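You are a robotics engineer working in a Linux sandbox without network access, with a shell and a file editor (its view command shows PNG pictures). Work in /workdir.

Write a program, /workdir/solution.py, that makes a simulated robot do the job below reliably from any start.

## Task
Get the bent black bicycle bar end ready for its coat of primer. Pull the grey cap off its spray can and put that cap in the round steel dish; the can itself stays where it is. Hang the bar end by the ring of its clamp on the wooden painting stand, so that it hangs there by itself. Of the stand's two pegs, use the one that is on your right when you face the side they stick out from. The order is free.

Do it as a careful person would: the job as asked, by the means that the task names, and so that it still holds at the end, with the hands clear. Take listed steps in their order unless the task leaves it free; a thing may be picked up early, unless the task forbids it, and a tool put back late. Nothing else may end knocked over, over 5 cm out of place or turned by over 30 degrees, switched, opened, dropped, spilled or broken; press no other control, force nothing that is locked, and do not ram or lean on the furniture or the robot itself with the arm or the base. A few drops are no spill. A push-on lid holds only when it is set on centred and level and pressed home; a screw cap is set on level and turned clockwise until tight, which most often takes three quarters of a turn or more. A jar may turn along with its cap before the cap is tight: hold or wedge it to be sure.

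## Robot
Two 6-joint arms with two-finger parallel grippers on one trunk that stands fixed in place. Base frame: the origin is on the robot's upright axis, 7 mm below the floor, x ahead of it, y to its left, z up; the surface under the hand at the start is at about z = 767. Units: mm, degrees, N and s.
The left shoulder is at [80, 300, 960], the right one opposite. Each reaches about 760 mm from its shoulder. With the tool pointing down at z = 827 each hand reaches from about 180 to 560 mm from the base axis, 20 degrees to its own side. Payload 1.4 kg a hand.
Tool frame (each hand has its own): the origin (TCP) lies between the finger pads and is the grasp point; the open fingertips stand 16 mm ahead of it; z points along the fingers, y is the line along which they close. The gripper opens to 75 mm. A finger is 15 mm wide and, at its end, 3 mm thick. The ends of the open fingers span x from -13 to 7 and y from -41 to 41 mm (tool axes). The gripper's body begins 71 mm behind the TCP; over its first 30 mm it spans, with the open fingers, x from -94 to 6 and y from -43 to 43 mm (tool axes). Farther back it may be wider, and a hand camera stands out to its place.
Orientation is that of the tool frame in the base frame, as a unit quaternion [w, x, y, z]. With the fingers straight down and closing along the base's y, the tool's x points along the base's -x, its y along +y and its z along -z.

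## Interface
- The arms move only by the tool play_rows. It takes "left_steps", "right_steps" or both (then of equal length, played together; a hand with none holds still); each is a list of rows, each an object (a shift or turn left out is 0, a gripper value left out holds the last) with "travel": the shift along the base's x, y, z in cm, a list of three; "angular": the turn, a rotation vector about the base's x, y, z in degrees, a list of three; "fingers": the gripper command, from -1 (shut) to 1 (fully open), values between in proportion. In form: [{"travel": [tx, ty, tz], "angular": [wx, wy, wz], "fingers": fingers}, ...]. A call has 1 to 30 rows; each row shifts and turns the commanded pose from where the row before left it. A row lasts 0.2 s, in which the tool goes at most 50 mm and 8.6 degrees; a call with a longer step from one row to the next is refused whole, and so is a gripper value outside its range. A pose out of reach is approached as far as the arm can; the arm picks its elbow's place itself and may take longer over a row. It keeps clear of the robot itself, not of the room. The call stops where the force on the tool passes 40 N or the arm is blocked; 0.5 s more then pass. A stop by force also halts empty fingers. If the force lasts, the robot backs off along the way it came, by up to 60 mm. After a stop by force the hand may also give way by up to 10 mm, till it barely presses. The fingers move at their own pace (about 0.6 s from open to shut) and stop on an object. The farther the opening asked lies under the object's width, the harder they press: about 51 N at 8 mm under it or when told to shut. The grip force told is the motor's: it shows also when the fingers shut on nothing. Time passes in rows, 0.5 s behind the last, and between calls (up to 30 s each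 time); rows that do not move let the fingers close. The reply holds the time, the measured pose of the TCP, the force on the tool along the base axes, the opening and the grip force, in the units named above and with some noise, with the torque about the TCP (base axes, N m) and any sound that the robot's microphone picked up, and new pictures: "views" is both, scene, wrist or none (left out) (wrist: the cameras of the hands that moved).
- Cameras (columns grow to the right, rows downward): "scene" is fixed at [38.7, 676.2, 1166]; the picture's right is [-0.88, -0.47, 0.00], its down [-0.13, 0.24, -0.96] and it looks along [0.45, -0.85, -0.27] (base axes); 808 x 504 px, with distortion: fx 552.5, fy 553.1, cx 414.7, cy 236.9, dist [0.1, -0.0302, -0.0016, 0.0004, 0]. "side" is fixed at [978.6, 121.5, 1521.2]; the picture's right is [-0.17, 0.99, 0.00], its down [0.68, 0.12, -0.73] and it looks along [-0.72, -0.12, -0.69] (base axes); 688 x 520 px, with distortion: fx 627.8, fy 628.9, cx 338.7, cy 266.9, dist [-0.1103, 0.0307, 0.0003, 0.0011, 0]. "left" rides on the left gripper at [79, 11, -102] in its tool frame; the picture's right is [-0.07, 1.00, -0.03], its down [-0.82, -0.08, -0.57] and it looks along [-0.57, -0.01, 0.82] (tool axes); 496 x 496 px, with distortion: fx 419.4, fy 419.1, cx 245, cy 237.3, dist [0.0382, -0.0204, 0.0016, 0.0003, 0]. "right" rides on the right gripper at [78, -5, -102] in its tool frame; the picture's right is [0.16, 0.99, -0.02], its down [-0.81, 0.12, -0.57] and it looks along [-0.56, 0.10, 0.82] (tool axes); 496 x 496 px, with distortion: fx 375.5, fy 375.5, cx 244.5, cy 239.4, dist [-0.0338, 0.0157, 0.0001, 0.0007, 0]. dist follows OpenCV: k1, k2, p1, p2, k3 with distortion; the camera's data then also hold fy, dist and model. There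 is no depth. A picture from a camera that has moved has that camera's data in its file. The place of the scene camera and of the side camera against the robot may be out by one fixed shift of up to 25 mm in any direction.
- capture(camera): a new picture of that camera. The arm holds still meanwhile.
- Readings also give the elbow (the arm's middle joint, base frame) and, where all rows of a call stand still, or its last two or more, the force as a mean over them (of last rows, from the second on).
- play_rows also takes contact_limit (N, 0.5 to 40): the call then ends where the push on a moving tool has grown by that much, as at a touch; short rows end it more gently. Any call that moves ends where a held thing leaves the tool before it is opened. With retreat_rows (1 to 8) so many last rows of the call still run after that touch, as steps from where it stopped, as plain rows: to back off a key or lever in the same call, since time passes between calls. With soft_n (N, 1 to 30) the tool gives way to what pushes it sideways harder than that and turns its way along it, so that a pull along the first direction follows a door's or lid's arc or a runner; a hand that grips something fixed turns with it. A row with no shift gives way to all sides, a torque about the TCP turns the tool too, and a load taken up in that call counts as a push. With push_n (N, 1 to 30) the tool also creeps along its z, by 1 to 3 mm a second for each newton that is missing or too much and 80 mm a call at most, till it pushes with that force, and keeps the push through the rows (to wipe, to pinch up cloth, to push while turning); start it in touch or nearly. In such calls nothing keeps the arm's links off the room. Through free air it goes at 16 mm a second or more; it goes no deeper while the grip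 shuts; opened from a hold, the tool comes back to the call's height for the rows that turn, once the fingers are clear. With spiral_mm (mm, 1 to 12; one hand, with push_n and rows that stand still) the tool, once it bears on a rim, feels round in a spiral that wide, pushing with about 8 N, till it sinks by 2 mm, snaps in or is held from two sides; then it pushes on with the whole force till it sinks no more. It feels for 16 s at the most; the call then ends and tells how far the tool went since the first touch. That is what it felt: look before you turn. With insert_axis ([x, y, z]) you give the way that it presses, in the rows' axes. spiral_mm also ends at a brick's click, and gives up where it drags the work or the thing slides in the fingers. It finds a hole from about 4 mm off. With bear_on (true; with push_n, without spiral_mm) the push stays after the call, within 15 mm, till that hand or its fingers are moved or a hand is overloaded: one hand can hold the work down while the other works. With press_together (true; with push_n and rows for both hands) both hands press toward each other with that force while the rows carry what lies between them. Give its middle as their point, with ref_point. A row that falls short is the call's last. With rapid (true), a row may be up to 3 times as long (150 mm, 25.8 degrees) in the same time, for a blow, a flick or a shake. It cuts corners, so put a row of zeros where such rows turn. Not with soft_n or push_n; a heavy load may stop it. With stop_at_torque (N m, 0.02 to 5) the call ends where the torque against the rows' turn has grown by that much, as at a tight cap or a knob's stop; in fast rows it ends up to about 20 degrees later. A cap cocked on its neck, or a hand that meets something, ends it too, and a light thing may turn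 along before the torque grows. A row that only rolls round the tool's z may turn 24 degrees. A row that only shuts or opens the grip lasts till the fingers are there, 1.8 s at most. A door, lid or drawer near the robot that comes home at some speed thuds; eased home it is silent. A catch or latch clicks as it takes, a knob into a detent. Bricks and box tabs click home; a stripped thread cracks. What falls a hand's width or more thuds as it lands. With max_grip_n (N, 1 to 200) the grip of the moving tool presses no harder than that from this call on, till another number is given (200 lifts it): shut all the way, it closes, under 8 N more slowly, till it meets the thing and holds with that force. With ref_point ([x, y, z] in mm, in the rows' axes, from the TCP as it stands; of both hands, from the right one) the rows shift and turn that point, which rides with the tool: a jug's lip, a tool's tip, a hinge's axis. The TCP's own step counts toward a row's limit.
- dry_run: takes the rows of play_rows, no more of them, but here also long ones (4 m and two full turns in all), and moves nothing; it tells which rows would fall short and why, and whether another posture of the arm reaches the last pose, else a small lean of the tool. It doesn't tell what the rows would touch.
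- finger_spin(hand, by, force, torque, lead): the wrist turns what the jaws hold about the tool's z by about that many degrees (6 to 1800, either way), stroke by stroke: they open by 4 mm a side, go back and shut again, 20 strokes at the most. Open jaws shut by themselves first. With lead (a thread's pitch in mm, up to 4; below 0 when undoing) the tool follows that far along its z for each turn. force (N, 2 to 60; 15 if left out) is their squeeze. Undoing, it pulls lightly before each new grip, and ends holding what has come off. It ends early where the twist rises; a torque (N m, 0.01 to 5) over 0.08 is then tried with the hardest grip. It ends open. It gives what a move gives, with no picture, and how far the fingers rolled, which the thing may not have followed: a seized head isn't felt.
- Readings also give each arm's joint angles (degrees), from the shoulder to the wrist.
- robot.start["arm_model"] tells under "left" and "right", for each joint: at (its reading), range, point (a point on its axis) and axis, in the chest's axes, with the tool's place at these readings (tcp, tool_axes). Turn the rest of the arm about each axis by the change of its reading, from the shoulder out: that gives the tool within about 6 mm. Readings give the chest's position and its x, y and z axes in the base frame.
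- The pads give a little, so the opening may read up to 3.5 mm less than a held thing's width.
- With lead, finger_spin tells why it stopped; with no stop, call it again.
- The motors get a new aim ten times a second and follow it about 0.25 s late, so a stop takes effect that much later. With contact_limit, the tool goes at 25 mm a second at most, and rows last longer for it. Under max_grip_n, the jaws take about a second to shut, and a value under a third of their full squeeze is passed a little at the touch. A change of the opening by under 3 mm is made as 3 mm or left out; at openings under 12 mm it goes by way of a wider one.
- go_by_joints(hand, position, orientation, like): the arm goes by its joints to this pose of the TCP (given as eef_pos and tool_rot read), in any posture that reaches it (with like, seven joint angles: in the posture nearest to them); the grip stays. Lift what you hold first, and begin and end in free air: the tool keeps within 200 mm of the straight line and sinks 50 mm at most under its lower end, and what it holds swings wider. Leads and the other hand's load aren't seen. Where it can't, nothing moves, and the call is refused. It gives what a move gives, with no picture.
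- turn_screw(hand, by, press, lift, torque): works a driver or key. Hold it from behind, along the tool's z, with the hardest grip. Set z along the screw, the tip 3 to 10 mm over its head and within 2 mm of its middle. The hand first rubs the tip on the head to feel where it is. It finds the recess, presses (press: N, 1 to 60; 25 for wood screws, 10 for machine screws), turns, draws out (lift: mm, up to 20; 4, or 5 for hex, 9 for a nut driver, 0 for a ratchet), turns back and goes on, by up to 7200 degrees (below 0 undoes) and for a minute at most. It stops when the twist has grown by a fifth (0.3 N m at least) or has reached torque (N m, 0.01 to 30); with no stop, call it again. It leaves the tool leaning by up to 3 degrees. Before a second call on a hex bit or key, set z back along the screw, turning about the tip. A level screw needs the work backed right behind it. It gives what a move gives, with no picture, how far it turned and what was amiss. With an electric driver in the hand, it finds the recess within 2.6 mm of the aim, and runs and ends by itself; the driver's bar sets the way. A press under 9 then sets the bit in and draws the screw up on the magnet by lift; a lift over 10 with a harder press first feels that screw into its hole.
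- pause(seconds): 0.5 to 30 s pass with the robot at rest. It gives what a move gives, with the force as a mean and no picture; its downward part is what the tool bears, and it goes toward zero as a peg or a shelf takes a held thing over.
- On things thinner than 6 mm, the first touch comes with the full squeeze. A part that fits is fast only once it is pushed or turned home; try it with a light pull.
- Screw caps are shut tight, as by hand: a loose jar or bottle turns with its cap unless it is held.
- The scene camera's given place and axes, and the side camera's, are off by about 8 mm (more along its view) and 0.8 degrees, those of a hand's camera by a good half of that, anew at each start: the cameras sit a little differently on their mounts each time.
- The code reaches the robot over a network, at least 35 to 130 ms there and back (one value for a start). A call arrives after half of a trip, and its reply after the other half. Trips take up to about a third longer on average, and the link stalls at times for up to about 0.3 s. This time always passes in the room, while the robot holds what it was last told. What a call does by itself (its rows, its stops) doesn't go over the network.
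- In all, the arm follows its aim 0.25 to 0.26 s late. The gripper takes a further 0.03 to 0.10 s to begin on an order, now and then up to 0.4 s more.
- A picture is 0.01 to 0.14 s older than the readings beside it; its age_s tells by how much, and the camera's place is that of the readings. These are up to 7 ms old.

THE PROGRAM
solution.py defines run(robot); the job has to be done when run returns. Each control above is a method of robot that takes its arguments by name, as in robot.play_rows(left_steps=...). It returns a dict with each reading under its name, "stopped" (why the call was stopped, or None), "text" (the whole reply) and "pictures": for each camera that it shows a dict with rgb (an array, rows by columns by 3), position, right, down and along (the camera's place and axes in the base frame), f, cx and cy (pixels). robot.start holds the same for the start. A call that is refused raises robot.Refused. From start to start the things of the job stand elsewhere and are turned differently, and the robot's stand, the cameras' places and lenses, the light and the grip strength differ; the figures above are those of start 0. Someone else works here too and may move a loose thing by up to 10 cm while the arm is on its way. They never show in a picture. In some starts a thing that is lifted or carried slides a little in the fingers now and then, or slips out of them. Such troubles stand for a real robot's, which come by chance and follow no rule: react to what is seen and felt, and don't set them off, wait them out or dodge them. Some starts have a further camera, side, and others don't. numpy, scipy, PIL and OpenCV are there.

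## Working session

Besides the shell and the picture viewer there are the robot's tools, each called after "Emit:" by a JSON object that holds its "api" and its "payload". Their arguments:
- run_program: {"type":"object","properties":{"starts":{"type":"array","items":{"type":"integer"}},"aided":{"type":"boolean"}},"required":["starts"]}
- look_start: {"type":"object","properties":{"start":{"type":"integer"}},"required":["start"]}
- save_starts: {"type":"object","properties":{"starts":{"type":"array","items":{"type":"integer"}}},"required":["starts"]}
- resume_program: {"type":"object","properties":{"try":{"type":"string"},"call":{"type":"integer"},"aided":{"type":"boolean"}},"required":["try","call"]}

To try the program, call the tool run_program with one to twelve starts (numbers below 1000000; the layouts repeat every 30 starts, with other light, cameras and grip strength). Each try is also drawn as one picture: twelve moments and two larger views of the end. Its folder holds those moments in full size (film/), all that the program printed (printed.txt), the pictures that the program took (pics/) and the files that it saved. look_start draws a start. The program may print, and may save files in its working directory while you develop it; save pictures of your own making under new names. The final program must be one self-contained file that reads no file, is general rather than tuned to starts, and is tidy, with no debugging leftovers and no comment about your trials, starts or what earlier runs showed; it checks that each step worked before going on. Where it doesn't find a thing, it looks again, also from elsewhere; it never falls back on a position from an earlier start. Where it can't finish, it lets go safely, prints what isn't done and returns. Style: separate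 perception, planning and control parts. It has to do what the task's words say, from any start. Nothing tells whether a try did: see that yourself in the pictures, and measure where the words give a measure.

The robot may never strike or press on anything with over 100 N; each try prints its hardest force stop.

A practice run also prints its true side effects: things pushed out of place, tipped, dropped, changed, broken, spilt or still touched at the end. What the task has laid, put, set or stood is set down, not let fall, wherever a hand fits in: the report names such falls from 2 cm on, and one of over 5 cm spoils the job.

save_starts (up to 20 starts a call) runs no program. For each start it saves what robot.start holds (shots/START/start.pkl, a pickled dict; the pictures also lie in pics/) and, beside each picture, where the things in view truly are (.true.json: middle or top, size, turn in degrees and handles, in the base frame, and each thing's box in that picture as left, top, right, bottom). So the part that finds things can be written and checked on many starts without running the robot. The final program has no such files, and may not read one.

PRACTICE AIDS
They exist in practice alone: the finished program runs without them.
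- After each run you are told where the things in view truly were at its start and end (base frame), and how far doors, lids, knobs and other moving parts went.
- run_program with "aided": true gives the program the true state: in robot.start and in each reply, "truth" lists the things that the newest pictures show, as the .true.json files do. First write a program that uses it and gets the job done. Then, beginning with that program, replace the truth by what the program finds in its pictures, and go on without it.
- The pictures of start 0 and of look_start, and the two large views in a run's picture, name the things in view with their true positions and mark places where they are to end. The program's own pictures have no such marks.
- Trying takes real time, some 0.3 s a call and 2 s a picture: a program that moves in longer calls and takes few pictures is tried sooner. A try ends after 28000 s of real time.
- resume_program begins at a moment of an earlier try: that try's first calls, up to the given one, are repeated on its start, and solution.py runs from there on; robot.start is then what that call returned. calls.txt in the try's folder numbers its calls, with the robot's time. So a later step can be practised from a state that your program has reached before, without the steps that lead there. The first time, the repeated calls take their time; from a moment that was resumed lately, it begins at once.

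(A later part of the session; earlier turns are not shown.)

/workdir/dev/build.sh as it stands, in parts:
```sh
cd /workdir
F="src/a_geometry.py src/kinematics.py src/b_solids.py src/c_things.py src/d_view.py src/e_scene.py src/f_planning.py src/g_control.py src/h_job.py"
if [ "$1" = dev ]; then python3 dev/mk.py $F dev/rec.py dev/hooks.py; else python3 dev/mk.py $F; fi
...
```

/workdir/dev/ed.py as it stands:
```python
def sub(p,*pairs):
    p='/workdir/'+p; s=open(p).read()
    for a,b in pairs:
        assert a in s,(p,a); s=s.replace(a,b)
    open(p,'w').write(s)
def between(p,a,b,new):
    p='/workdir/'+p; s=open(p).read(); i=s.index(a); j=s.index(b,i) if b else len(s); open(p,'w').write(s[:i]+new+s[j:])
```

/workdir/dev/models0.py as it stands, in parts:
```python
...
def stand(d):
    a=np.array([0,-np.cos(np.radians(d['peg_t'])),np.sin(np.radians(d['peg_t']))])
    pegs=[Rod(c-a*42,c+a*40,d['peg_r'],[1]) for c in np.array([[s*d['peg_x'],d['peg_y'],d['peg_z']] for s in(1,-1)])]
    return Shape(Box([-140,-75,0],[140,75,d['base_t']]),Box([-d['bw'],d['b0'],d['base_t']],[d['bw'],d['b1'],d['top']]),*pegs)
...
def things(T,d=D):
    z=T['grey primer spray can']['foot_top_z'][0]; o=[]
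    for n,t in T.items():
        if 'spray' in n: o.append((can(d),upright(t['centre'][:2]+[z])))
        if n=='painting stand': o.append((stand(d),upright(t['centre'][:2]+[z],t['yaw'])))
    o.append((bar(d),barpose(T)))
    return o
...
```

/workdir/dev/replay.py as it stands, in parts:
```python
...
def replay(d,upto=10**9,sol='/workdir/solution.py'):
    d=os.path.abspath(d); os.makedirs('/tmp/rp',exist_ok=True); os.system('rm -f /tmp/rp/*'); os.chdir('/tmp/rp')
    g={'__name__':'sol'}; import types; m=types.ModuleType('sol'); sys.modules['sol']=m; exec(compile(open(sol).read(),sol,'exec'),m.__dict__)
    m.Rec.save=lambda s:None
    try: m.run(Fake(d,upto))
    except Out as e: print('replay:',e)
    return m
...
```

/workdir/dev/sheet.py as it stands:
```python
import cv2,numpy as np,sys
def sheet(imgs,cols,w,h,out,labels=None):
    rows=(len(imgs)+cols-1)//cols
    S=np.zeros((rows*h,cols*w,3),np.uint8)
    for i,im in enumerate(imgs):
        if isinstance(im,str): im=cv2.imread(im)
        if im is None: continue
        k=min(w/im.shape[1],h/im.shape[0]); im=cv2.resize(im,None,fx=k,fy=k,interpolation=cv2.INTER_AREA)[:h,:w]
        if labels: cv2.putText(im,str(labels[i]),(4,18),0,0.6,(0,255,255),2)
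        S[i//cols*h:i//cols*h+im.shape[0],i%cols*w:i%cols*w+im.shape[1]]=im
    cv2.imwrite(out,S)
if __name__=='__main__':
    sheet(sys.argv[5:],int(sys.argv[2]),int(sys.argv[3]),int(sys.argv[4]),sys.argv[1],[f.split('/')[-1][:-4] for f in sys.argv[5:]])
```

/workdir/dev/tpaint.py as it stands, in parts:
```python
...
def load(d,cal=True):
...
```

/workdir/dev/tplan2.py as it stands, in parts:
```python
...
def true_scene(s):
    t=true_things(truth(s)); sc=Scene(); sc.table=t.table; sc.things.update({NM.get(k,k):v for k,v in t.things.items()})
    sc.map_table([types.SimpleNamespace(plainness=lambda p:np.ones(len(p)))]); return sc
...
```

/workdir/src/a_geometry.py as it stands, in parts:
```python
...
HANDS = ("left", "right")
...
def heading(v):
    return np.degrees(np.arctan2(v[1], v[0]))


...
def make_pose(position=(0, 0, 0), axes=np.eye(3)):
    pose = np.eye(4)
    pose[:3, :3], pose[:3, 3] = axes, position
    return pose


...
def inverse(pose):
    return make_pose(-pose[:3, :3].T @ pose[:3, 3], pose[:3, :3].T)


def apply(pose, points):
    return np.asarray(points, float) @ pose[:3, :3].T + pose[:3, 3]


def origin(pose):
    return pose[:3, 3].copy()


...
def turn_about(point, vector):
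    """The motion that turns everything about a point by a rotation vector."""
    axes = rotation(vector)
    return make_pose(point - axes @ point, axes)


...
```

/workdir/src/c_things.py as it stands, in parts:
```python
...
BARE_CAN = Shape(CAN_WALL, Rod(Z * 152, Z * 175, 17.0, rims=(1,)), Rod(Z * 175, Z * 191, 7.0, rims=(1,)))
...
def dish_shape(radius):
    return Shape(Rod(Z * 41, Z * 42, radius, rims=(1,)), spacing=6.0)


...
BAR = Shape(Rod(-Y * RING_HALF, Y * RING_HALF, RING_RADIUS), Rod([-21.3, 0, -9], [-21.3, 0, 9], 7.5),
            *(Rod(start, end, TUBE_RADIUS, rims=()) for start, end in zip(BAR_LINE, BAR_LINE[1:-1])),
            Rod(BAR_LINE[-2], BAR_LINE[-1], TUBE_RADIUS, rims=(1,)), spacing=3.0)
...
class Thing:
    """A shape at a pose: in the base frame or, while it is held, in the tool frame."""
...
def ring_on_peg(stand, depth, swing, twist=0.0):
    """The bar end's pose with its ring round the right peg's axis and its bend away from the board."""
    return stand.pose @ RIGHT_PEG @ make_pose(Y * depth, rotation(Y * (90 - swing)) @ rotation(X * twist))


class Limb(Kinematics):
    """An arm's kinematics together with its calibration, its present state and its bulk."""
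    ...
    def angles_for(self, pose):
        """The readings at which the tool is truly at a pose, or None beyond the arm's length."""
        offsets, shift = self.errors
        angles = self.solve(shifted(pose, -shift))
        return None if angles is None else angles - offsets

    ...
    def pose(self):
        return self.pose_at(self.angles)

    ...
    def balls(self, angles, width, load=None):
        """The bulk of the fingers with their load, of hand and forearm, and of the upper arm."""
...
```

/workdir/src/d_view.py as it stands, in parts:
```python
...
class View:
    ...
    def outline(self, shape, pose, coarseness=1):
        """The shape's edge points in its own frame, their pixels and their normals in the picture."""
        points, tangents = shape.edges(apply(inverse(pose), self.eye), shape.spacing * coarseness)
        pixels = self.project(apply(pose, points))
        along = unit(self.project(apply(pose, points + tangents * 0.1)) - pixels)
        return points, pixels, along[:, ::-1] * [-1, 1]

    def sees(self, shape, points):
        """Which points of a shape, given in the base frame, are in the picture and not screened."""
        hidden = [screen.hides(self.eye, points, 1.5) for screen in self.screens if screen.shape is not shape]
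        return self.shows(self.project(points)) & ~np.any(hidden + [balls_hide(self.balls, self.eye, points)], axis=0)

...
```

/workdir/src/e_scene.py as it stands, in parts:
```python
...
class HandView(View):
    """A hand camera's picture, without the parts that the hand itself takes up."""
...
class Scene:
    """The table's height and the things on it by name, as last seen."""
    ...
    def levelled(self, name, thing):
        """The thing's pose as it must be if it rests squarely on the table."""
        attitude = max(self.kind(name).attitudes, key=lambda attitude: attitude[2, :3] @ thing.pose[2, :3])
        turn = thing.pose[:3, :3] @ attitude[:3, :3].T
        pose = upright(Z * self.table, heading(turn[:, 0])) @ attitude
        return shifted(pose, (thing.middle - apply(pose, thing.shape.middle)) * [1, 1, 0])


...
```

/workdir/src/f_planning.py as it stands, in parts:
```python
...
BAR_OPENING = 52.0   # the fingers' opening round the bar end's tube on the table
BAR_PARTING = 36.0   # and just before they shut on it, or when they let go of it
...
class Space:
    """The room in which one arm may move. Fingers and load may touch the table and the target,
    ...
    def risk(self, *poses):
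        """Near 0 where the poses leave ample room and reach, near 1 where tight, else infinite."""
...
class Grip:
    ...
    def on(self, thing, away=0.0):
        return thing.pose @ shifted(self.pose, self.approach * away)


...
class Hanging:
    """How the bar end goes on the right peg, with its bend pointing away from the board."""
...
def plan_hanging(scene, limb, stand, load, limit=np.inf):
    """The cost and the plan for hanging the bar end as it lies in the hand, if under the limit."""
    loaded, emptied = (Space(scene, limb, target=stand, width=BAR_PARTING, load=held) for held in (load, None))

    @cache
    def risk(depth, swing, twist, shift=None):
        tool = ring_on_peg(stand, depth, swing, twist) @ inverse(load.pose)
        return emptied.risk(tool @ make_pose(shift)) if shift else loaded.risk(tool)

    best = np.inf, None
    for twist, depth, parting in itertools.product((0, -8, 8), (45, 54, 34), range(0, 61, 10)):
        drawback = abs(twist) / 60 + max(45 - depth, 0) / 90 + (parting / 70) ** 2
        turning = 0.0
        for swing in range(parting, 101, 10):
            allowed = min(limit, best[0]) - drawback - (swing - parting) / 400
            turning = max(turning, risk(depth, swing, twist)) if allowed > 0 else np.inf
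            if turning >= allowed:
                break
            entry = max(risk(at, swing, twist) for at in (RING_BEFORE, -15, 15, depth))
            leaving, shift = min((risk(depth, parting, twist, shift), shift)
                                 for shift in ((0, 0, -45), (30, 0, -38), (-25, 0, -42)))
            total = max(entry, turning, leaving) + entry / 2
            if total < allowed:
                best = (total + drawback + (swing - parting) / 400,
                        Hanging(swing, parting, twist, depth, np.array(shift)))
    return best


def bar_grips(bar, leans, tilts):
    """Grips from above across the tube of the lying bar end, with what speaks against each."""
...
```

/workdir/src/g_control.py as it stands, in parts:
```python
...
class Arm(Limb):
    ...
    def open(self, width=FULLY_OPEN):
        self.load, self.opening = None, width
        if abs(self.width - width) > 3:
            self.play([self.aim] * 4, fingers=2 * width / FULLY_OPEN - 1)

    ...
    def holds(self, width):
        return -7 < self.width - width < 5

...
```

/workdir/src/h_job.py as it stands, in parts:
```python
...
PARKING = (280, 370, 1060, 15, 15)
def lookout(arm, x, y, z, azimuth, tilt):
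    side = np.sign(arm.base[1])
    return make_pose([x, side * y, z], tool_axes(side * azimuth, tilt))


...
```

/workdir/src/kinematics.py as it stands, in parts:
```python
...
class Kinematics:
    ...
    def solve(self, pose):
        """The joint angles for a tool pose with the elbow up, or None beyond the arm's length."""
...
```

```bash
cd /workdir && cat dev/faults.py dev/rec.py dev/replay.py dev/sm.py; for s in 141 142 143; do echo == $s; grep -E "CLOSE|SETBACK|see . cap|FAULT" runs/019_start$s/log.txt | head -30 | cut -c1-170; done
```

```text
def _drop(a):
    say(nc(),'WARN FAULT drop',origin(a.pose)); a.play([a.aim]*4,fingers=1 if a.load.shape is CAP else -.1); a.play([a.aim]*7,fingers=-1)
def _mode(): return FAULTS[min(FAULTS,key=lambda k:length(G['can0']-k))]
def _once(k):
    if k in _mode() and not G.get(k): G[k]=1; return True
wrapm(Scene,'survey',lambda r,b,s,v:G.update(can0=origin(s.things['grey can'].pose)[:2]))
_unc=CapStep.uncap
def _uncap(s):
    a=_unc(s)
    if _once('A'):
        s.worker.park(a.partner); d=unit((s.things['dish'].middle-origin(a.pose))*[1,1,0]); a.move(shifted(a.pose,d*75-Z*20)); _drop(a)
    return a
CapStep.uncap=_uncap
_dp=CapStep.dish_pose
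CapStep.dish_pose=lambda s,a:None if _once('B') else _dp(s,a)
wrapm(BarStep,'line_up',None,lambda s,a,*x:_once('C') and _drop(a))
wrapm(BarStep,'let_go',None,lambda s,a,*x:_once('D') and _drop(a))
def _mid(s,a):
    if _once('E'):
        h=s.plan(a); w=s.worker.space(a).route(h.tool(s.things['stand'],a.load,RING_BEFORE)); n=np.vstack([steps_between(*p,2) for p in zip([a.angles,*w],w)]); a.glide(list(n[:len(n)//2]),25); _drop(a)
wrapm(BarStep,'hang',None,_mid)
import pickle, time as _time
LOG=open('log.txt','w')
np.set_printoptions(suppress=True,precision=1,linewidth=200)
def say(*a): print(*a,file=LOG,flush=True)
class Rec:
    """Records every call."""
    def __init__(s,robot):
        s._r=robot; s.start=robot.start; s.Refused=robot.Refused; s.calls=[]; s.T={}; s.upd(robot.start); s.tag=''
    def upd(s,r):
        for t in r.get('truth',[]): s.T[t['name']]=t
    def __getattr__(s,n):
        f=getattr(s._r,n)
        def g(**kw):
            r=f(**kw); s.calls.append((n,kw,r,s.tag)); s.upd(r); return r
        return g
    def save(s): pickle.dump((s.start,s.calls),open('calls.pkl','wb'))
"""python3 replay.py RUN : replays the recorded replies into the current dev build (stops where they end or differ)."""
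import sys,os,pickle,runpy,numpy as np
class Out(BaseException): pass
class Fake:
    class Refused(Exception): pass
    def __init__(s,d,upto=10**9): s.start,s.calls=pickle.load(open(d+'/calls.pkl','rb')); s.i=0; s.upto=upto
    def __getattr__(s,n):
        def f(**kw):
            if s.i>=min(len(s.calls),s.upto): raise Out('end')
            m,k,r,_=s.calls[s.i]
            if m!=n or set(k)!=set(kw) or k.get('camera')!=kw.get('camera'): raise Out('differs at %d: %s %s'%(s.i,m,n))
            s.i+=1; return r
        return f
def replay(d,upto=10**9,sol='/workdir/solution.py'):
    d=os.path.abspath(d); os.makedirs('/tmp/rp',exist_ok=True); os.system('rm -f /tmp/rp/*'); os.chdir('/tmp/rp')
    g={'__name__':'sol'}; import types; m=types.ModuleType('sol'); sys.modules['sol']=m; exec(compile(open(sol).read(),sol,'exec'),m.__dict__)
    m.Rec.save=lambda s:None
    try: m.run(Fake(d,upto))
    except Out as e: print('replay:',e)
    return m
if __name__=='__main__':
    replay(sys.argv[1]); os.system("sed -n '/%s/,$p' /tmp/rp/log.txt | cut -c1-220"%(sys.argv[2] if sys.argv[2:] else 'PLAN'))
import sys,re,glob,numpy as np
ds=sys.argv[1:] or [sorted(glob.glob('/workdir/runs/*'))[-1].split('/')[-1][:3]]
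nums=lambda s:np.array(re.findall(r'-?\d+\.?\d*',s),float)
for d in [x for p in ds for x in sorted(glob.glob('/workdir/runs/%s*'%p))]:
    out=[d.split('start')[-1]]; pull=0
    for l in open(d+'/log.txt'):
        l=re.sub(r'\s+',' ',l).strip().replace('[ ','['); br=re.findall(r'\[([^\]]*)\]',l)
        if l.startswith('pull'): pull=l.split()[1]
        elif 'HEARD' in l: out.append(l.split()[0]+' '+l.split(' [')[0].split('HEARD ')[1]+('@%s'%pull if 'pop' in l else ''))
        elif 'SETBACK' in l or 'Error' in l: out.append('\n   '+l)
        elif l.startswith('PLAN cap'): out.append('hold '+l.split()[3][0])
        elif l.startswith('PLAN bar'): out.append('bar %s x%d %s%s'%(l.split()[2][0],nums(br[0])[0],nums(br[1]).round().astype(int),' via %s'%nums(br[2])[:2].astype(int) if len(br)>2 else ''))
        elif l.startswith('PLAN'): out.append('H '+' '.join(l.split()[1:5]))
        elif ' see ' in l:
            sup=float(re.search(r'(\d\.\d\d)/',l).group(1))
            if 'False' in l or np.abs(nums(br[1])).max()>14 or sup<.58: out.append('\n   '+l)
        elif ' load ' in l:
            sup=float(re.search(r'(\d\.\d\d)/',l).group(1))
            if sup<.55 or np.abs(nums(br[0])).max()>5 or np.abs(nums(br[1])).max()>5: out.append('\n   '+l)
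        elif ' REL ' in l: out.append('R%s%s'%(l.split()[2],nums(br[0]).round().astype(int)))
        elif l.startswith('settle') and np.abs(nums(br[0])).max()>3.5: out.append(l)
        elif l.startswith('move') and np.abs(nums(br[0])).max()>11: out.append(l)
        elif l.startswith(('END','WARN')): out.append(l)
    print(re.sub(r'\[ +','[',' | '.join(out)).replace('| \n','\n'))
== 141
#37 CLOSE l 64.5 [436.3 -77.2 878.1]
#50 CLOSE r 62.9 [436.4 -73.9 942.8]
#66 WARN FAULT drop [ 416.6 -142.7  975.3]
#68 SETBACK the right hand lost what it held
#71 see r cap True 0.80/0.52 [566.8 -24.1 788.7] d [ 150.   119.  -181.1] tilt 89.7 v16
#77 see r cap False 0.09/0.92 [566.8 -24.1 788.7] d [0. 0. 0.] tilt 89.7 v18
#77 SETBACK the cap does not show where it was
#80 see r cap True 0.57/0.59 [436.9 -81.3 776.1] d [-129.9  -57.2  -12.6] tilt 2.1 v19
#82 SETBACK the cap lies out of reach
#84 see r cap True 0.78/0.63 [ 353.2 -174.8  776.8] d [-83.7 -93.5   0.7] tilt 1.6 v21
#89 see r cap True 0.78/1.00 [ 351.7 -174.4  778.6] d [-1.5  0.4  1.9] tilt 0.4 v23
#91 see r cap True 0.78/1.00 [ 351.8 -175.   779.1] d [ 0.1 -0.5  0.4] tilt 0.6 v24
#94 CLOSE r 57.1 [ 352.6 -173.8  784.8]
#94 SETBACK the fingers missed the cap
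#98 see r cap True 0.69/1.00 [ 353.2 -175.7  776.4] d [ 1.4 -0.7 -2.7] tilt 0.5 v25
#103 see r cap True 0.77/1.00 [ 352.4 -174.6  778.9] d [-0.9  1.1  2.5] tilt 0.5 v27
#106 see r cap True 0.78/0.98 [ 352.1 -175.1  779.3] d [-0.2 -0.5  0.4] tilt 0.5 v28
#109 CLOSE r 57.3 [ 351.7 -175.6  784.4]
#109 SETBACK the fingers missed the cap
#113 see r cap True 0.69/1.00 [ 353.2 -175.8  776. ] d [ 1.  -0.6 -3.3] tilt 0.5 v29
#118 see r cap True 0.78/1.00 [ 351.9 -174.3  778.9] d [-1.2  1.5  2.9] tilt 0.4 v31
#121 see r cap True 0.79/0.97 [ 351.3 -174.2  779.2] d [-0.6  0.1  0.3] tilt 0.5 v32
#124 CLOSE r 57.5 [ 350.9 -174.   785.3]
#124 SETBACK the fingers missed the cap
#143 CLOSE l 21.1 [433.6 197.3 774.3]
#170 CLOSE r 21.1 [419.7 111.3 783.6]
#173 WARN FAULT drop [441.3  75.8 944.7]
#175 SETBACK the right hand lost what it held
#203 CLOSE r 21.1 [522.8  50.8 778.9]
== 142
#40 CLOSE l 65.2 [450.2  65.8 878.9]
#51 CLOSE r 63.2 [451.   66.7 948.3]
#70 WARN FAULT drop [444.6  -8.7 990.4]
#72 SETBACK the right hand lost what it held
#75 see r cap False 0.18/1.00 [445.9  -8.5 985.5] d [0. 0. 0.] tilt 0.3 v16
#77 see r cap True 0.68/0.68 [467.3  54.  930.5] d [ 21.4  62.6 -55. ] tilt 17.7 v17
#83 see l cap False 0.17/0.75 [467.3  54.  930.5] d [0. 0. 0.] tilt 17.7 v19
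#83 SETBACK the cap does not show where it was
#85 see r cap True 0.92/0.51 [497.7 143.6 792.7] d [  30.4   89.6 -137.8] tilt 90.0 v20
#91 see l cap False 0.11/0.78 [497.7 143.6 792.7] d [0. 0. 0.] tilt 90.0 v22
#91 SETBACK the cap does not show where it was
#93 see r cap True 0.87/0.53 [490.2 104.4 792.7] d [ -7.5 -39.2  -0. ] tilt 89.4 v23
#95 SETBACK the cap lies out of reach
#97 see r cap False 0.31/0.50 [490.2 104.4 792.7] d [0. 0. 0.] tilt 89.4 v25
#99 see r cap False 0.04/0.37 [490.2 104.4 792.7] d [0. 0. 0.] tilt 89.4 v26
#102 see l cap True 0.77/1.00 [438.2 -47.4 782.5] d [ -52.  -151.8  -10.2] tilt 1.0 v27
#108 see r cap True 0.77/0.79 [436.4 -42.9 784.4] d [-1.8  4.6  1.9] tilt 0.8 v29
#110 see r cap True 0.74/0.91 [437.1 -44.  784.2] d [ 0.7 -1.1 -0.2] tilt 1.0 v30
#113 CLOSE r 56.4 [437.4 -43.1 788.8]
#113 SETBACK the fingers missed the cap
#117 see r cap True 0.77/1.00 [439.3 -42.2 783.5] d [ 2.2  1.8 -0.7] tilt 0.6 v31
#122 see r cap True 0.77/0.74 [437.1 -43.2 784.5] d [-2.2 -1.   1. ] tilt 0.7 v33
#125 see r cap True 0.73/0.95 [437.8 -43.9 784.2] d [ 0.7 -0.8 -0.3] tilt 1.2 v34
#128 CLOSE r 56.8 [437.7 -44.  789.4]
#128 SETBACK the fingers missed the cap
#147 CLOSE l 21.0 [496.9 236.  782.1]
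#151 WARN FAULT drop [638.   30.1 883.2]
#153 SETBACK the left hand lost what it held
#170 SETBACK no grip on the bar end lets it reach the peg
#178 SETBACK no grip on the bar end lets it reach the peg
== 143
#43 CLOSE r 64.6 [494.6  45.6 896.9]
#54 CLOSE l 63.5 [493.8  45.7 953.4]
#82 see r cap True 0.78/1.00 [369.1 -42.4 789.3] d [ 1.3  8.  -3.3] tilt 0.7 v18
#85 see r cap True 0.80/1.00 [369.1 -41.9 791. ] d [-0.   0.5  1.8] tilt 0.5 v19
#87 see r cap True 0.80/1.00 [369.4 -41.7 790.2] d [ 0.3  0.3 -0.9] tilt 0.5 v20
#90 CLOSE r 57.8 [368.3 -42.4 792.6]
#90 SETBACK the fingers missed the cap
#94 see r cap True 0.78/1.00 [369.6 -42.3 789.3] d [ 0.2 -0.6 -0.9] tilt 0.8 v21
#99 see r cap True 0.80/1.00 [368.7 -40.8 790.6] d [-1.   1.5  1.3] tilt 0.5 v23
#101 see r cap True 0.80/0.97 [368.3 -40.2 790.1] d [-0.3  0.6 -0.5] tilt 0.6 v24
#104 CLOSE r 57.7 [368.2 -40.3 794.4]
#104 SETBACK the fingers missed the cap
#108 see r cap True 0.77/1.00 [369.8 -42.6 789.5] d [ 1.5 -2.4 -0.6] tilt 0.7 v25
#113 see r cap True 0.80/1.00 [368.9 -40.3 790.4] d [-1.   2.3  0.9] tilt 0.6 v27
#115 see r cap True 0.80/1.00 [369.2 -40.6 790.3] d [ 0.3 -0.2 -0.1] tilt 0.6 v28
#118 CLOSE r 57.4 [370.  -39.8 795.1]
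#118 SETBACK the fingers missed the cap
#122 see r cap True 0.78/1.00 [368.6 -40.8 789.3] d [-0.6 -0.2 -1. ] tilt 0.7 v29
#127 see r cap True 0.80/1.00 [367.5 -38.9 790.9] d [-1.1  1.8  1.5] tilt 0.7 v31
#129 see r cap True 0.80/1.00 [367.6 -38.4 790.2] d [ 0.1  0.5 -0.7] tilt 0.7 v32
#134 CLOSE r 57.6 [365.9 -40.  796.5]
#134 SETBACK the fingers missed the cap
#138 see r cap True 0.78/1.00 [367.4 -39.6 789.6] d [-0.3 -1.2 -0.6] tilt 0.7 v33
#144 see r cap True 0.80/1.00 [367.3 -38.3 791.2] d [-0.1  1.2  1.6] tilt 0.5 v35
#147 see r cap True 0.80/1.00 [367.3 -38.2 790.4] d [ 0.   0.1 -0.7] tilt 0.7 v36
#150 CLOSE r 57.5 [367.3 -37.1 796.8]
#150 SETBACK the fingers missed the cap
#154 see r cap True 0.77/1.00 [367.1 -38.5 789.5] d [-0.2 -0.3 -0.9] tilt 0.6 v37
#159 see r cap True 0.80/1.00 [366.6 -36.7 790.9] d [-0.5  1.8  1.5] tilt 0.6 v39
#162 see r cap True 0.81/0.97 [366.3 -36.1 790.5] d [-0.3  0.6 -0.5] tilt 0.6 v40
```

```bash
cd /workdir
cat > /tmp/w.py <<'E'
import pickle,glob,sys
for d in sorted(glob.glob('/workdir/runs/01[89]*')):
    st,calls=pickle.load(open(d+'/calls.pkl','rb'))
    for i,(n,k,r,_) in enumerate(calls):
        if 'pop' in str(r.get('heard','')):
            h='left' if r['left_eef_pos'][2]>r['right_eef_pos'][2] else 'right'
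            print(d[-12:],h[0],[(c[2][h+'_gripper_width'],round(c[2][h+'_gripper_force'])) for c in calls[i-1:i+14] if c[0]!='capture'][:9:1])
            break
E
python3 /tmp/w.py
```

```text
018_start124 r [(63.7, 28), (63.7, 28), (63.6, 28), (63.6, 28), (63.6, 28), (63.6, 28), (63.6, 27), (63.6, 28), (63.6, 28)]
018_start130 r [(62.6, 28), (62.6, 27), (62.6, 27), (62.6, 27), (62.6, 28), (62.6, 27), (62.6, 27), (62.6, 27), (62.6, 27)]
018_start131 r [(63.1, 28), (63.1, 27), (62.9, 33), (62.9, 33), (62.9, 33), (62.9, 33), (62.9, 33), (62.9, 33), (62.9, 33)]
018_start132 r [(62.3, 28), (62.3, 28), (62.3, 28), (62.3, 28), (62.3, 28), (62.3, 28), (62.3, 28), (62.3, 28), (62.3, 28)]
018_start133 r [(64.0, 34), (64.0, 34), (64.0, 34), (64.0, 34), (64.0, 34), (64.0, 34), (64.0, 34), (64.0, 33), (63.8, 32)]
018_start134 r [(64.1, 29), (64.1, 29), (64.1, 29), (64.1, 30), (64.1, 29), (64.1, 29), (64.1, 30), (64.1, 29), (63.8, 27)]
018_start135 r [(63.6, 33), (63.6, 34), (63.6, 34), (62.2, 33), (62.2, 33), (62.2, 32), (62.2, 32), (62.2, 32), (55.8, 28)]
018_start136 r [(62.9, 33), (23.2, 0), (0.0, 0), (75.0, 0), (75.0, 0), (75.0, 0), (75.0, 0), (75.0, 0), (75.0, 0)]
018_start137 r [(62.9, 33), (62.9, 34), (62.9, 33), (62.9, 34), (62.9, 33), (62.9, 34), (62.9, 34), (62.9, 33), (62.6, 33)]
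018_start138 l [(62.5, 34), (62.5, 33), (62.5, 33), (62.5, 34), (62.5, 34), (62.5, 34), (62.5, 34), (62.5, 33), (62.5, 34)]
019_start136 r [(62.9, 33), (62.3, 30), (62.3, 30), (62.3, 30), (62.3, 30), (62.3, 30), (62.3, 29), (62.3, 30), (62.3, 30)]
019_start139 l [(63.0, 28), (63.0, 28), (63.0, 27), (63.0, 28), (63.0, 28), (63.0, 28), (63.0, 27), (63.0, 28), (63.0, 28)]
019_start140 r [(64.3, 29), (64.3, 28), (64.3, 28), (64.3, 29), (64.3, 28), (64.3, 28), (64.3, 28), (64.3, 28), (64.3, 28)]
019_start141 r [(62.9, 32), (62.9, 32), (62.9, 32), (62.9, 32), (62.9, 32), (62.9, 32), (62.9, 32), (62.9, 32), (62.9, 32)]
019_start142 r [(63.2, 30), (63.0, 29), (63.0, 29), (63.0, 28), (63.0, 29), (63.0, 29), (63.0, 29), (63.0, 29), (63.0, 29)]
019_start143 l [(63.4, 27), (63.0, 28), (63.0, 28), (63.0, 28), (63.0, 28), (63.0, 28), (63.0, 28), (63.0, 28), (63.0, 28)]
```

```bash
cd /workdir && cp solution.py /tmp/sol019.py && cat dev/tplan2.py dev/tpaint.py | head -70; for s in 139 142 143; do echo == $s; grep -E "see . bar|SETBACK|PLAN bar" runs/019_start$s/log.txt | grep -v cap | head -12 | cut -c1-150; done
```

```text
from tplan import *
NM={'can':'grey can','blue':'blue can','red':'red can','bar':'bar end'}
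def true_scene(s):
    t=true_things(truth(s)); sc=Scene(); sc.table=t.table; sc.things.update({NM.get(k,k):v for k,v in t.things.items()})
    sc.map_table([types.SimpleNamespace(plainness=lambda p:np.ones(len(p)))]); return sc
d=start(0); L=[Limb(d['arm_model'][h],np.array(d['chest position'])) for h in HANDS]
def gs(l,g): return 'LR'[L.index(l)]+' x%d z%.0f l%d t%d%s'%(g.pose[0,3],g.pose[2,3],round(np.degrees(np.arcsin(g.pose[2,1]))),round(np.degrees(np.arcsin(-g.pose[2,0]))),'' if inverse(g.pose)[0,3]<0 else ' back')
def one(s):
    sc=true_scene(s); o=sc.things; t0=time.time(); out=[s]
    if 'c' in MODE:
        p=plan_uncapping(sc,L,o['grey can'],o['dish']); l,g=p[2:]; l.angles=l.angles_for(g.on(o['grey can'])); l.load=Thing(CAP,inverse(g.pose)@make_pose(Z*CAP_SEAT))
        c=min(c for c,_ in dish_places(sc,l,o['dish'],l.load,l.pose[:3,:3])); out+=['take','LR'[L.index(l)],'dish %.2f'%c]
        if c>.6: r=plan_relay(sc,l,p[0],o['dish']); out+=['relay',r and r.middle]
        l.load=None
    if 'b' in MODE:
        o['grey can'].shape=BARE_CAN; p=plan_bar(sc,L,o['bar end'],o['stand'],.35)
        if p:
            l,g,place=p
            if place: out+=[gs(l,g),'via',place.middle[:2]]; o['bar end']=place; l,g,_=plan_bar(sc,L,place,o['stand'],9)
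            ld=Thing(BAR,inverse(g.pose)); c,H=plan_hanging(sc,l,o['stand'],ld); sp=Space(sc,l,target=o['stand'],width=38,load=ld)
            q=[l.angles_for(P) for P in H.tools(o['stand'],ld)[:5]]
            out+=[gs(l,g),'c%.2f'%c,H.threading,H.parting,H.twist,H.depth,'r%d g%d f%d'%(min(map(l.reserve,q)),min(sp.gaps(x)[:-1].min() for x in q),min(sp.gaps(x)[-1]/2+2.5 for x in q))]
    return ' '.join(map(str,out))+' %.0fs'%(time.time()-t0)
if __name__=='__main__':
    MODE=sys.argv[1]
    from multiprocessing import Pool
    print(*Pool(2).map(one,list(map(int,sys.argv[2:])) or range(30),1),sep='\n')
from tcal import *
import glob,re
np.set_printoptions(precision=2)
def load(d,cal=True):
    st,_,V=views_of(d); s=int(d.split('start')[-1].strip('/')); sc=true_things(truth(s%30))
    c=[l for l in open(d+'/log.txt') if l.startswith('CAL')][0]; n=np.array(re.findall(r'-?\d+\.?\d*',c),float)
    for t in sc.things.values(): t.pose=shifted(t.pose,Z*(n[0]-sc.table))
    sc.table=n[0]; views=[]; log=open(d+'/log.txt').read()
    for k,h in enumerate(HANDS):
        L=Limb(st['arm_model'][h],np.array(st['chest position'])); L.hand=h; P0=make_pose(st[h+'_eef_pos'],Rotation.from_quat(np.roll(st[h+'_tool_rot'],-1)).as_matrix())
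        L.mount=calibrate_mount([v[0] for v in V[h][:4]],inverse(P0)@camera_pose(st['pictures'][h]))
        if cal: L.errors=n[1+9*k:7+9*k],n[7+9*k:10+9*k]
        vs=[HandView(p,L,L.solve(P),w) for p,P,w in V[h][:log.count(' find '+h[0])]]
        for v,(p,_,_) in zip(vs,V[h]): v.picture=p
        L.table_colour=np.median(np.vstack([v.table_colours() for v in vs[:4]]),axis=0); views+=vs
    return sc,views
if __name__=='__main__':
  for d in sorted(glob.glob('../runs/01[356]_*')):
    sc,views=load(d); out=[]
    for n in('stand','dish'):
        vals=[]
        for v in views:
            v.screens=list(sc.things.values()); t=sc.things[n]; p=apply(t.pose,KINDS[n].patches); ok=v.sees(t.shape,p); c=v.cells(v.project(p))
            rel=np.log((v.rgb[c]+3)/(v.limb.table_colour+3))[ok]; vals.append(np.c_[np.exp(rel).mean(1),rel[:,0]-rel[:,2],rel[:,0]-rel[:,1]])
        vals=np.vstack(vals); out+=[n,*(np.percentile(vals[:,k],[20,50]) for k in((0,1,2) if n=='stand' else (0,1)))]
    print(d[-3:],*out)
== 139
#85 SETBACK the left hand lost what it held
#146 see l bar end True 0.71/0.79 [300.4 500.1 778.4] d [-3.8 -0.4  1.4] tilt 2.6 v48
PLAN bar left [48.  -1.1  3.8] lean,tilt [-16.  -11.5] via None
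#149 see l bar end True 0.73/0.73 [303.4 499.2 777.3] d [ 3.1 -1.1 -1. ] tilt 2.5 v49
#153 see l bar end True 0.72/0.72 [299.7 500.1 780.9] d [-3.8  1.   4.1] tilt 2.0 v50
#165 SETBACK the left hand lost what it held
#172 see l bar end False 0.15/0.77 [ 468.4  388.5 1026.1] d [0. 0. 0.] tilt 60.1 v54
#174 see l bar end False 0.10/0.82 [ 468.4  388.5 1026.1] d [0. 0. 0.] tilt 60.1 v55
#178 see r bar end False 0.15/1.00 [ 468.4  388.5 1026.1] d [0. 0. 0.] tilt 60.1 v56
#180 see r bar end True 0.81/0.76 [524.3 449.5 787.6] d [  28.8   42.6 -193.5] tilt 13.6 v57
#180 SETBACK no grip on the bar end lets it reach the peg
#185 see l bar end True 0.81/0.96 [510.3 433.1 792.1] d [-13.1 -17.9   5.3] tilt 15.4 v59
== 142
#72 SETBACK the right hand lost what it held
#135 see l bar end True 0.72/1.00 [634.8 190.5 776. ] d [ 1.1 -1.9 -1. ] tilt 2.3 v36
PLAN bar left [138.2 -42.4   7.7] lean,tilt [-16.   13.4] via None
#138 see l bar end True 0.74/0.57 [633.7 194.7 777.7] d [-1.3  3.4  3.6] tilt 1.0 v37
#141 see l bar end True 0.74/0.49 [633.3 191.9 777.2] d [-0.2 -2.1 -1.5] tilt 1.9 v38
#153 SETBACK the left hand lost what it held
#160 see l bar end False 0.08/0.85 [ 701.5  -10.6 1016.5] d [0. 0. 0.] tilt 69.7 v42
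#162 see l bar end False 0.13/1.00 [ 701.5  -10.6 1016.5] d [0. 0. 0.] tilt 69.7 v43
#165 see r bar end False 0.13/0.96 [ 701.5  -10.6 1016.5] d [0. 0. 0.] tilt 69.7 v44
#167 see r bar end False 0.12/0.88 [ 701.5  -10.6 1016.5] d [0. 0. 0.] tilt 69.7 v45
#170 see l bar end True 0.65/0.55 [953.3 707.5 771. ] d [ 224.3  663.2 -178.6] tilt 1.0 v46
#170 SETBACK no grip on the bar end lets it reach the peg
== 143
#172 see l bar end True 0.76/1.00 [562.  185.5 780.9] d [ 0.9 -0.4 -0.8] tilt 2.3 v42
PLAN bar left [48.  -1.3  4.4] lean,tilt [-16.   13.4] via None
#175 see l bar end True 0.77/0.64 [558.2 188.3 786.6] d [-3.8  2.8  6.1] tilt 2.0 v43
#179 see l bar end True 0.78/0.72 [559.7 188.1 784.8] d [ 1.5  0.2 -0.8] tilt 1.2 v44
#186 SETBACK the left hand lost what it held
#193 see l bar end True 0.79/1.00 [567.5 122.7 778.4] d [ 13.2 -56.7 -69.1] tilt 3.2 v46
#193 SETBACK no grip on the bar end lets it reach the peg
#198 see l bar end True 0.80/1.00 [565.5 122.4 780.4] d [-2.  -0.1  2.5] tilt 2.4 v48
#198 SETBACK no grip on the bar end lets it reach the peg
#203 see l bar end True 0.79/1.00 [565.4 122.3 780.6] d [-0.1 -0.2  0.2] tilt 2.3 v50
#203 SETBACK no grip on the bar end lets it reach the peg
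#208 see l bar end True 0.78/1.00 [565.1 122.4 780.7] d [-0.3  0.3  0.2] tilt 2.2 v52
```

```bash
cd /workdir/dev && cat > dump.py <<'E'
"""dump.py SOL RUN... : replays and saves the final scene and the limbs' calibration as plain data (RUN/state.pkl)"""
from replay import *
from multiprocessing import Pool
def one(d):
    d=os.path.abspath(d); m=replay(d,sol=sys.argv[1]); w=m.G['w']; sc=w.scene
    nm={m.CAN:'CAN',m.BARE_CAN:'BARE_CAN',m.CAP:'CAP',m.BAR:'BAR',m.STAND:'STAND'}
    pickle.dump(dict(table=sc.table,spots=sc.spots,clutter=sc.clutter,things={n:(nm.get(t.shape) or t.shape.solids[0].radius,t.pose) for n,t in sc.things.items()},
        limbs={a.hand:(a.errors,a.mount,a.table_colour) for a in w.arms}),open(d+'/state.pkl','wb'))
if __name__=='__main__': Pool(2,maxtasksperchild=1).map(one,[os.path.abspath(x) for x in sys.argv[2:]],1)
E
cat > st.py <<'E'
import sys,pickle,time,glob
sys.path.insert(0,'/workdir/src')
from h_job import *
import c_things
np.set_printoptions(precision=1,suppress=True,linewidth=200)
def state(run):
    d='/workdir/runs/'+run; S=pickle.load(open(d+'/state.pkl','rb')); st,calls=pickle.load(open(d+'/calls.pkl','rb'))
    sc=Scene(); sc.table,sc.spots,sc.clutter=S['table'],S['spots'],S['clutter']
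    for n,(s,P) in S['things'].items(): sc.things[n]=Thing(getattr(c_things,s) if isinstance(s,str) else dish_shape(s),P)
    L={}
    for h in HANDS:
        L[h]=l=Limb(st['arm_model'][h],np.array(st['chest position'])); l.hand=h; l.errors,l.mount,l.table_colour=S['limbs'][h]; l.angles=l.angles_for(lookout(l,*PARKING))
    def view(i):
        k=i-1
        while calls[k][0]!='capture': k-=1
        h=calls[k][1]['camera']; o=[x for x in HANDS if x!=h][0]; j=k
        while calls[j][0]=='capture': j-=1
        r=calls[j][2]; P=lambda h:make_pose(r[h+'_eef_pos'],Rotation.from_quat(np.roll(r[h+'_tool_rot'],-1)).as_matrix())
        v=HandView(calls[k][2]['pictures'][h],L[h],L[h].solve(P(h)),r[h+'_gripper_width']); v.screens=list(sc.things.values())
        v.balls=np.vstack(L[o].balls(L[o].solve(P(o)),r[o+'_gripper_width'])); v.truth={t['name']:t for t in calls[k][2].get('truth',[])}
        return v
    view.calls=calls
    return sc,list(L.values()),view
def draw(view,items,gamma=.7):
    im=(255*(np.clip(view.rgb[...,::-1],0,255)/255)**gamma).astype(np.uint8).copy()
    for m in items:
        pts,px,_=view.outline(m.shape,m.pose); ok=view.sees(m.shape,apply(m.pose,pts))
        for u in px[ok]: cv2.circle(im,tuple(np.round(u*16).astype(int)),12,(0,255,0),-1,cv2.LINE_AA,4)
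    return im[::-1,::-1].copy()
E
time python3 dump.py /tmp/sol019.py ../runs/019_start{139,141,142,143}; cd ../runs; python3 ../dev/sheet.py /tmp/s.png 3 400 400 019_start139/v59* 019_start143/v46* 019_start142/v46* 019_start142/v20* 019_start141/v16* 019_start141/v19*
```

```text
Setback in putting the grey cap in the dish: the right hand lost what it held.
Setback in putting the grey cap in the dish: the cap does not show where it was.
Setback in putting the grey cap in the dish: the cap lies out of reach.
Setback in putting the grey cap in the dish: the fingers missed the cap.
Setback in putting the grey cap in the dish: the fingers missed the cap.
Setback in putting the grey cap in the dish: the fingers missed the cap.
Setback in hanging the bar end on the right peg: the right hand lost what it held.
Not done: putting the grey cap in the dish.
Setback in putting the grey cap in the dish: the left hand lost what it held.
Setback in putting the grey cap in the dish: the cap does not show where it was.
Setback in putting the grey cap in the dish: the cap does not show where it was.
Setback in putting the grey cap in the dish: the cap does not show where it was.
Setback in putting the grey cap in the dish: the cap does not show where it was.
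Setback in putting the grey cap in the dish: the cap lies out of reach.
Setback in hanging the bar end on the right peg: the left hand lost what it held.
Setback in hanging the bar end on the right peg: no grip on the bar end lets it reach the peg.
Setback in hanging the bar end on the right peg: no grip on the bar end lets it reach the peg.
Setback in hanging the bar end on the right peg: no grip on the bar end lets it reach the peg.
Setback in hanging the bar end on the right peg: no grip on the bar end lets it reach the peg.
Setback in hanging the bar end on the right peg: no grip on the bar end lets it reach the peg.
Not done: putting the grey cap in the dish; hanging the bar end on the right peg.
Setback in putting the grey cap in the dish: the right hand lost what it held.
Setback in putting the grey cap in the dish: the cap does not show where it was.
Setback in putting the grey cap in the dish: the cap does not show where it was.
Setback in putting the grey cap in the dish: the cap lies out of reach.
Setback in putting the grey cap in the dish: the fingers missed the cap.
Setback in putting the grey cap in the dish: the fingers missed the cap.
Setback in hanging the bar end on the right peg: the left hand lost what it held.
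Setback in hanging the bar end on the right peg: no grip on the bar end lets it reach the peg.
Setback in hanging the bar end on the right peg: no grip on the bar end lets it reach the peg.
Setback in hanging the bar end on the right peg: no grip on the bar end lets it reach the peg.
Setback in hanging the bar end on the right peg: no grip on the bar end lets it reach the peg.
Setback in hanging the bar end on the right peg: no grip on the bar end lets it reach the peg.
Not done: putting the grey cap in the dish; hanging the bar end on the right peg.
Setback in putting the grey cap in the dish: the fingers missed the cap.
Setback in putting the grey cap in the dish: the fingers missed the cap.
Setback in putting the grey cap in the dish: the fingers missed the cap.
Setback in putting the grey cap in the dish: the fingers missed the cap.
Setback in putting the grey cap in the dish: the fingers missed the cap.
Setback in putting the grey cap in the dish: the fingers missed the cap.
Setback in hanging the bar end on the right peg: the left hand lost what it held.
Setback in hanging the bar end on the right peg: no grip on the bar end lets it reach the peg.
Setback in hanging the bar end on the right peg: no grip on the bar end lets it reach the peg.
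Setback in hanging the bar end on the right peg: no grip on the bar end lets it reach the peg.
Setback in hanging the bar end on the right peg: no grip on the bar end lets it reach the peg.
Setback in hanging the bar end on the right peg: no grip on the bar end lets it reach the peg.
Not done: putting the grey cap in the dish; hanging the bar end on the right peg.
real	4m35.943s
user	8m10.553s
sys	0m1.884s
```

View /tmp/s.png

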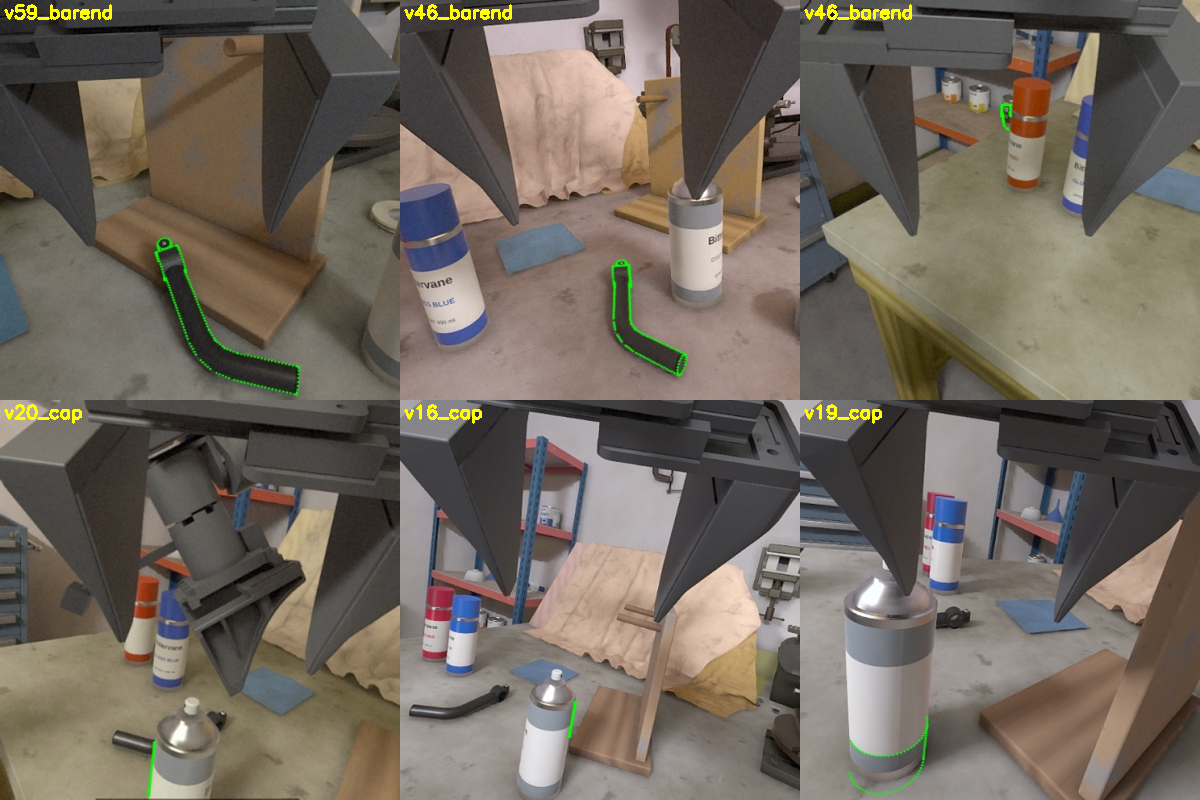

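```bash
cd /workdir/dev && cat > /tmp/a.py <<'E'
import sys; sys.path.insert(0,'/workdir/dev')
from st import *
for run in ('019_start143','019_start139'):
    sc,L,view=state(run); bar=sc.things['bar end']; stand=sc.things['stand']
    print(run,{n:origin(t.pose)[:2].round() for n,t in sc.things.items()},'stand yaw',heading(stand.pose[:,0]).round(),'face',bar.pose[2,2].round(2))
    for l in L:
        sp=Space(sc,l,target=bar,width=BAR_OPENING); n=0; ok=0; hs=0
        for d,g in bar_grips(bar,(0,-16,16),(14,28,0,40,-12,-25)):
            r=sp.risk(g.on(bar),g.on(bar,1)); h=plan_hanging(sc,l,stand,Thing(BAR,inverse(g.pose)))[0]
            n+=r<9; hs+=h<9; ok+=r+h<9
        print(l.hand,'pickable',n,'hangable',hs,'both',ok)
E
time python3 /tmp/a.py; python3 - <<'E'
import sys; sys.path.insert(0,'/workdir/dev')
from tplan2 import *
print([int(np.sign(true_scene(s).things['bar end'].pose[2,2])) for s in range(6)])
E
```

```text
019_start143 {'red can': array([568., 468.]), 'blue can': array([577., 354.]), 'grey can': array([495.,  43.]), 'stand': array([710., -85.]), 'dish': array([ 369., -211.]), 'cap': array([366., -36.]), 'bar end': array([565., 122.])} stand yaw -160.0 face -1.0
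left pickable 28 hangable 0 both 0
right pickable 4 hangable 0 both 0
019_start139 {'grey can': array([451., 206.]), 'stand': array([574., 420.]), 'dish': array([374.,  61.]), 'cap': array([448., 196.]), 'bar end': array([509., 436.])} stand yaw -119.0 face -0.96
left pickable 4 hangable 0 both 0
right pickable 0 hangable 0 both 0
[1, 1, 1, 1, 1, 1]
real	0m2.523s
user	0m2.621s
sys	0m0.080s
```

```bash
cd /workdir/dev && python3 - <<'E'
from ed import *
sub('src/f_planning.py',
("""    loaded, emptied = (Space(scene, limb, target=stand, width=BAR_PARTING, load=held) for held in (load, None))

    @cache
    def risk(depth, swing, twist, shift=None):
        tool = ring_on_peg(stand, depth, swing, twist) @ inverse(load.pose)
""","""    loaded, emptied = (Space(scene, limb, target=stand, width=BAR_PARTING, load=held) for held in (load, None))
    side = np.sign(-load.pose[2, 2])  # the way of swinging that brings the hand on top

    @cache
    def risk(depth, swing, twist, shift=None):
        tool = ring_on_peg(stand, depth, side * swing, twist) @ inverse(load.pose)
"""),
("Hanging(swing, parting, twist, depth, np.array(shift))","Hanging(side * swing, side * parting, twist, depth, np.array(shift))"))
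sub('src/g_control.py',("return -7 < self.width - width < 5","return 0.75 * width < self.width < width + 5"))
sub('dev/tplan2.py',("""        o['grey can'].shape=BARE_CAN; p=""","""        if 'f' in MODE:
            b=o['bar end']; b.pose=sc.levelled('bar end',Thing(BAR,b.pose@turn_about(BAR.middle,X*180)))
        o['grey can'].shape=BARE_CAN; p="""))
E
cat tplan.py | head -30; time python3 tplan2.py bf
```

```text
import sys; sys.path.insert(0,'/workdir/src')
from f_planning import *
from tr import *
import time,types
np.set_printoptions(suppress=True,precision=0,linewidth=190)
def true_things(T):
    z=T['grey primer spray can']['foot_top_z'][0]; o={}
    for n,k in(('grey primer spray can','can'),('gloss blue spray can','blue'),('gloss red spray can','red')):
        if n in T: o[k]=Thing(CAN,upright(T[n]['centre'][:2]+[z]))
    t=T['steel parts dish']; o['dish']=Thing(dish_shape(t['size'][1]/2),upright(t['centre'][:2]+[z]))
    t=T['right dowel']; o['stand']=Thing(STAND,upright(t['top'][:2]+[z],t['yaw'])@make_pose([-70,0,0]))
    t=T['right bar end']; p=apply(upright(t['centre'],t['yaw']),[-68,29.2,0]); p[2]=z+16.5
    o['bar']=Thing(BAR,upright(p,t['yaw'])@make_pose(axes=rotation(Y*2)))
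    return types.SimpleNamespace(table=z,things=o)
if __name__=='__main__':
  d=start(0); L=[Limb(d['arm_model'][h],np.array(d['chest position'])) for h in HANDS]
  for s in map(int,sys.argv[1:]) if sys.argv[1:] else range(30):
    sc=true_things(truth(s)); o=sc.things; t0=time.time(); out=[s]
    p=None and plan_uncapping(sc,L,o['can'],o['dish'])
    if p:
        for l,g in(p[:2],p[2:]):
            P=g.on(o['can']); q=l.angles_for(P); sp=Space(sc,l,target=o['can'])
            out+=['LR'[L.index(l)],'%+3d t%d'%(round(wrap(heading(P[:,2])-outward(l,origin(P)))),round(np.degrees(np.arccos(-P[2,2])))),'r%2d g%2d'%(min(l.reserve(q),l.reserve(l.angles_for(g.on(o['can'],1)))),sp.gaps(q).min())]
        out+=['up%2d'%p[1].approach[2],'gap%2d'%gap_between(np.vstack(p[0].balls(p[0].angles_for(p[1].on(o['can'])),65)),np.vstack(p[2].balls(p[2].angles_for(p[3].on(o['can'])),75)))]
    t1=time.time(); o['can'].shape=BARE_CAN; out.append('|')
    p=plan_bar(sc,L,o['bar'],o['stand'],.3)
    if p:
        l,g,place=p; out=[s]
        if place: out+=['via',place.middle[:2],round(heading(-place.pose[:,0]))]; o['bar']=place; l,g,_=plan_bar(sc,L,o['bar'],o['stand'],9)
        ld=Thing(BAR,inverse(g.pose)); c,H=plan_hanging(sc,l,o['stand'],ld); sp=Space(sc,l,target=o['stand'],width=52,load=ld)
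0 1s
1 L x74 z-4 l0 t-14 via [515. 165.] L x138 z-7 l-16 t-38 c0.64 -20.0 -20.0 -8 34 r12 g42 f80 3s
2 1s
3 1s
4 1s
5 1s
6 1s
7 1s
8 1s
9 1s
10 1s
11 1s
12 1s
13 1s
14 1s
15 1s
16 1s
17 1s
18 1s
19 L x48 z-4 l0 t12 via [335. 435.] L x48 z-4 l16 t-38 back c1.53 -80.0 -60.0 -8 34 r5 g37 f27 3s
20 1s
21 1s
22 1s
23 1s
24 L x74 z-4 l0 t-14 via [455. 105.] L x138 z-7 l-16 t-38 c0.84 -10.0 -10.0 -8 34 r10 g17 f80 4s
25 1s
26 1s
27 1s
28 1s
29 1s
real	0m23.362s
user	0m45.206s
sys	0m0.078s
```

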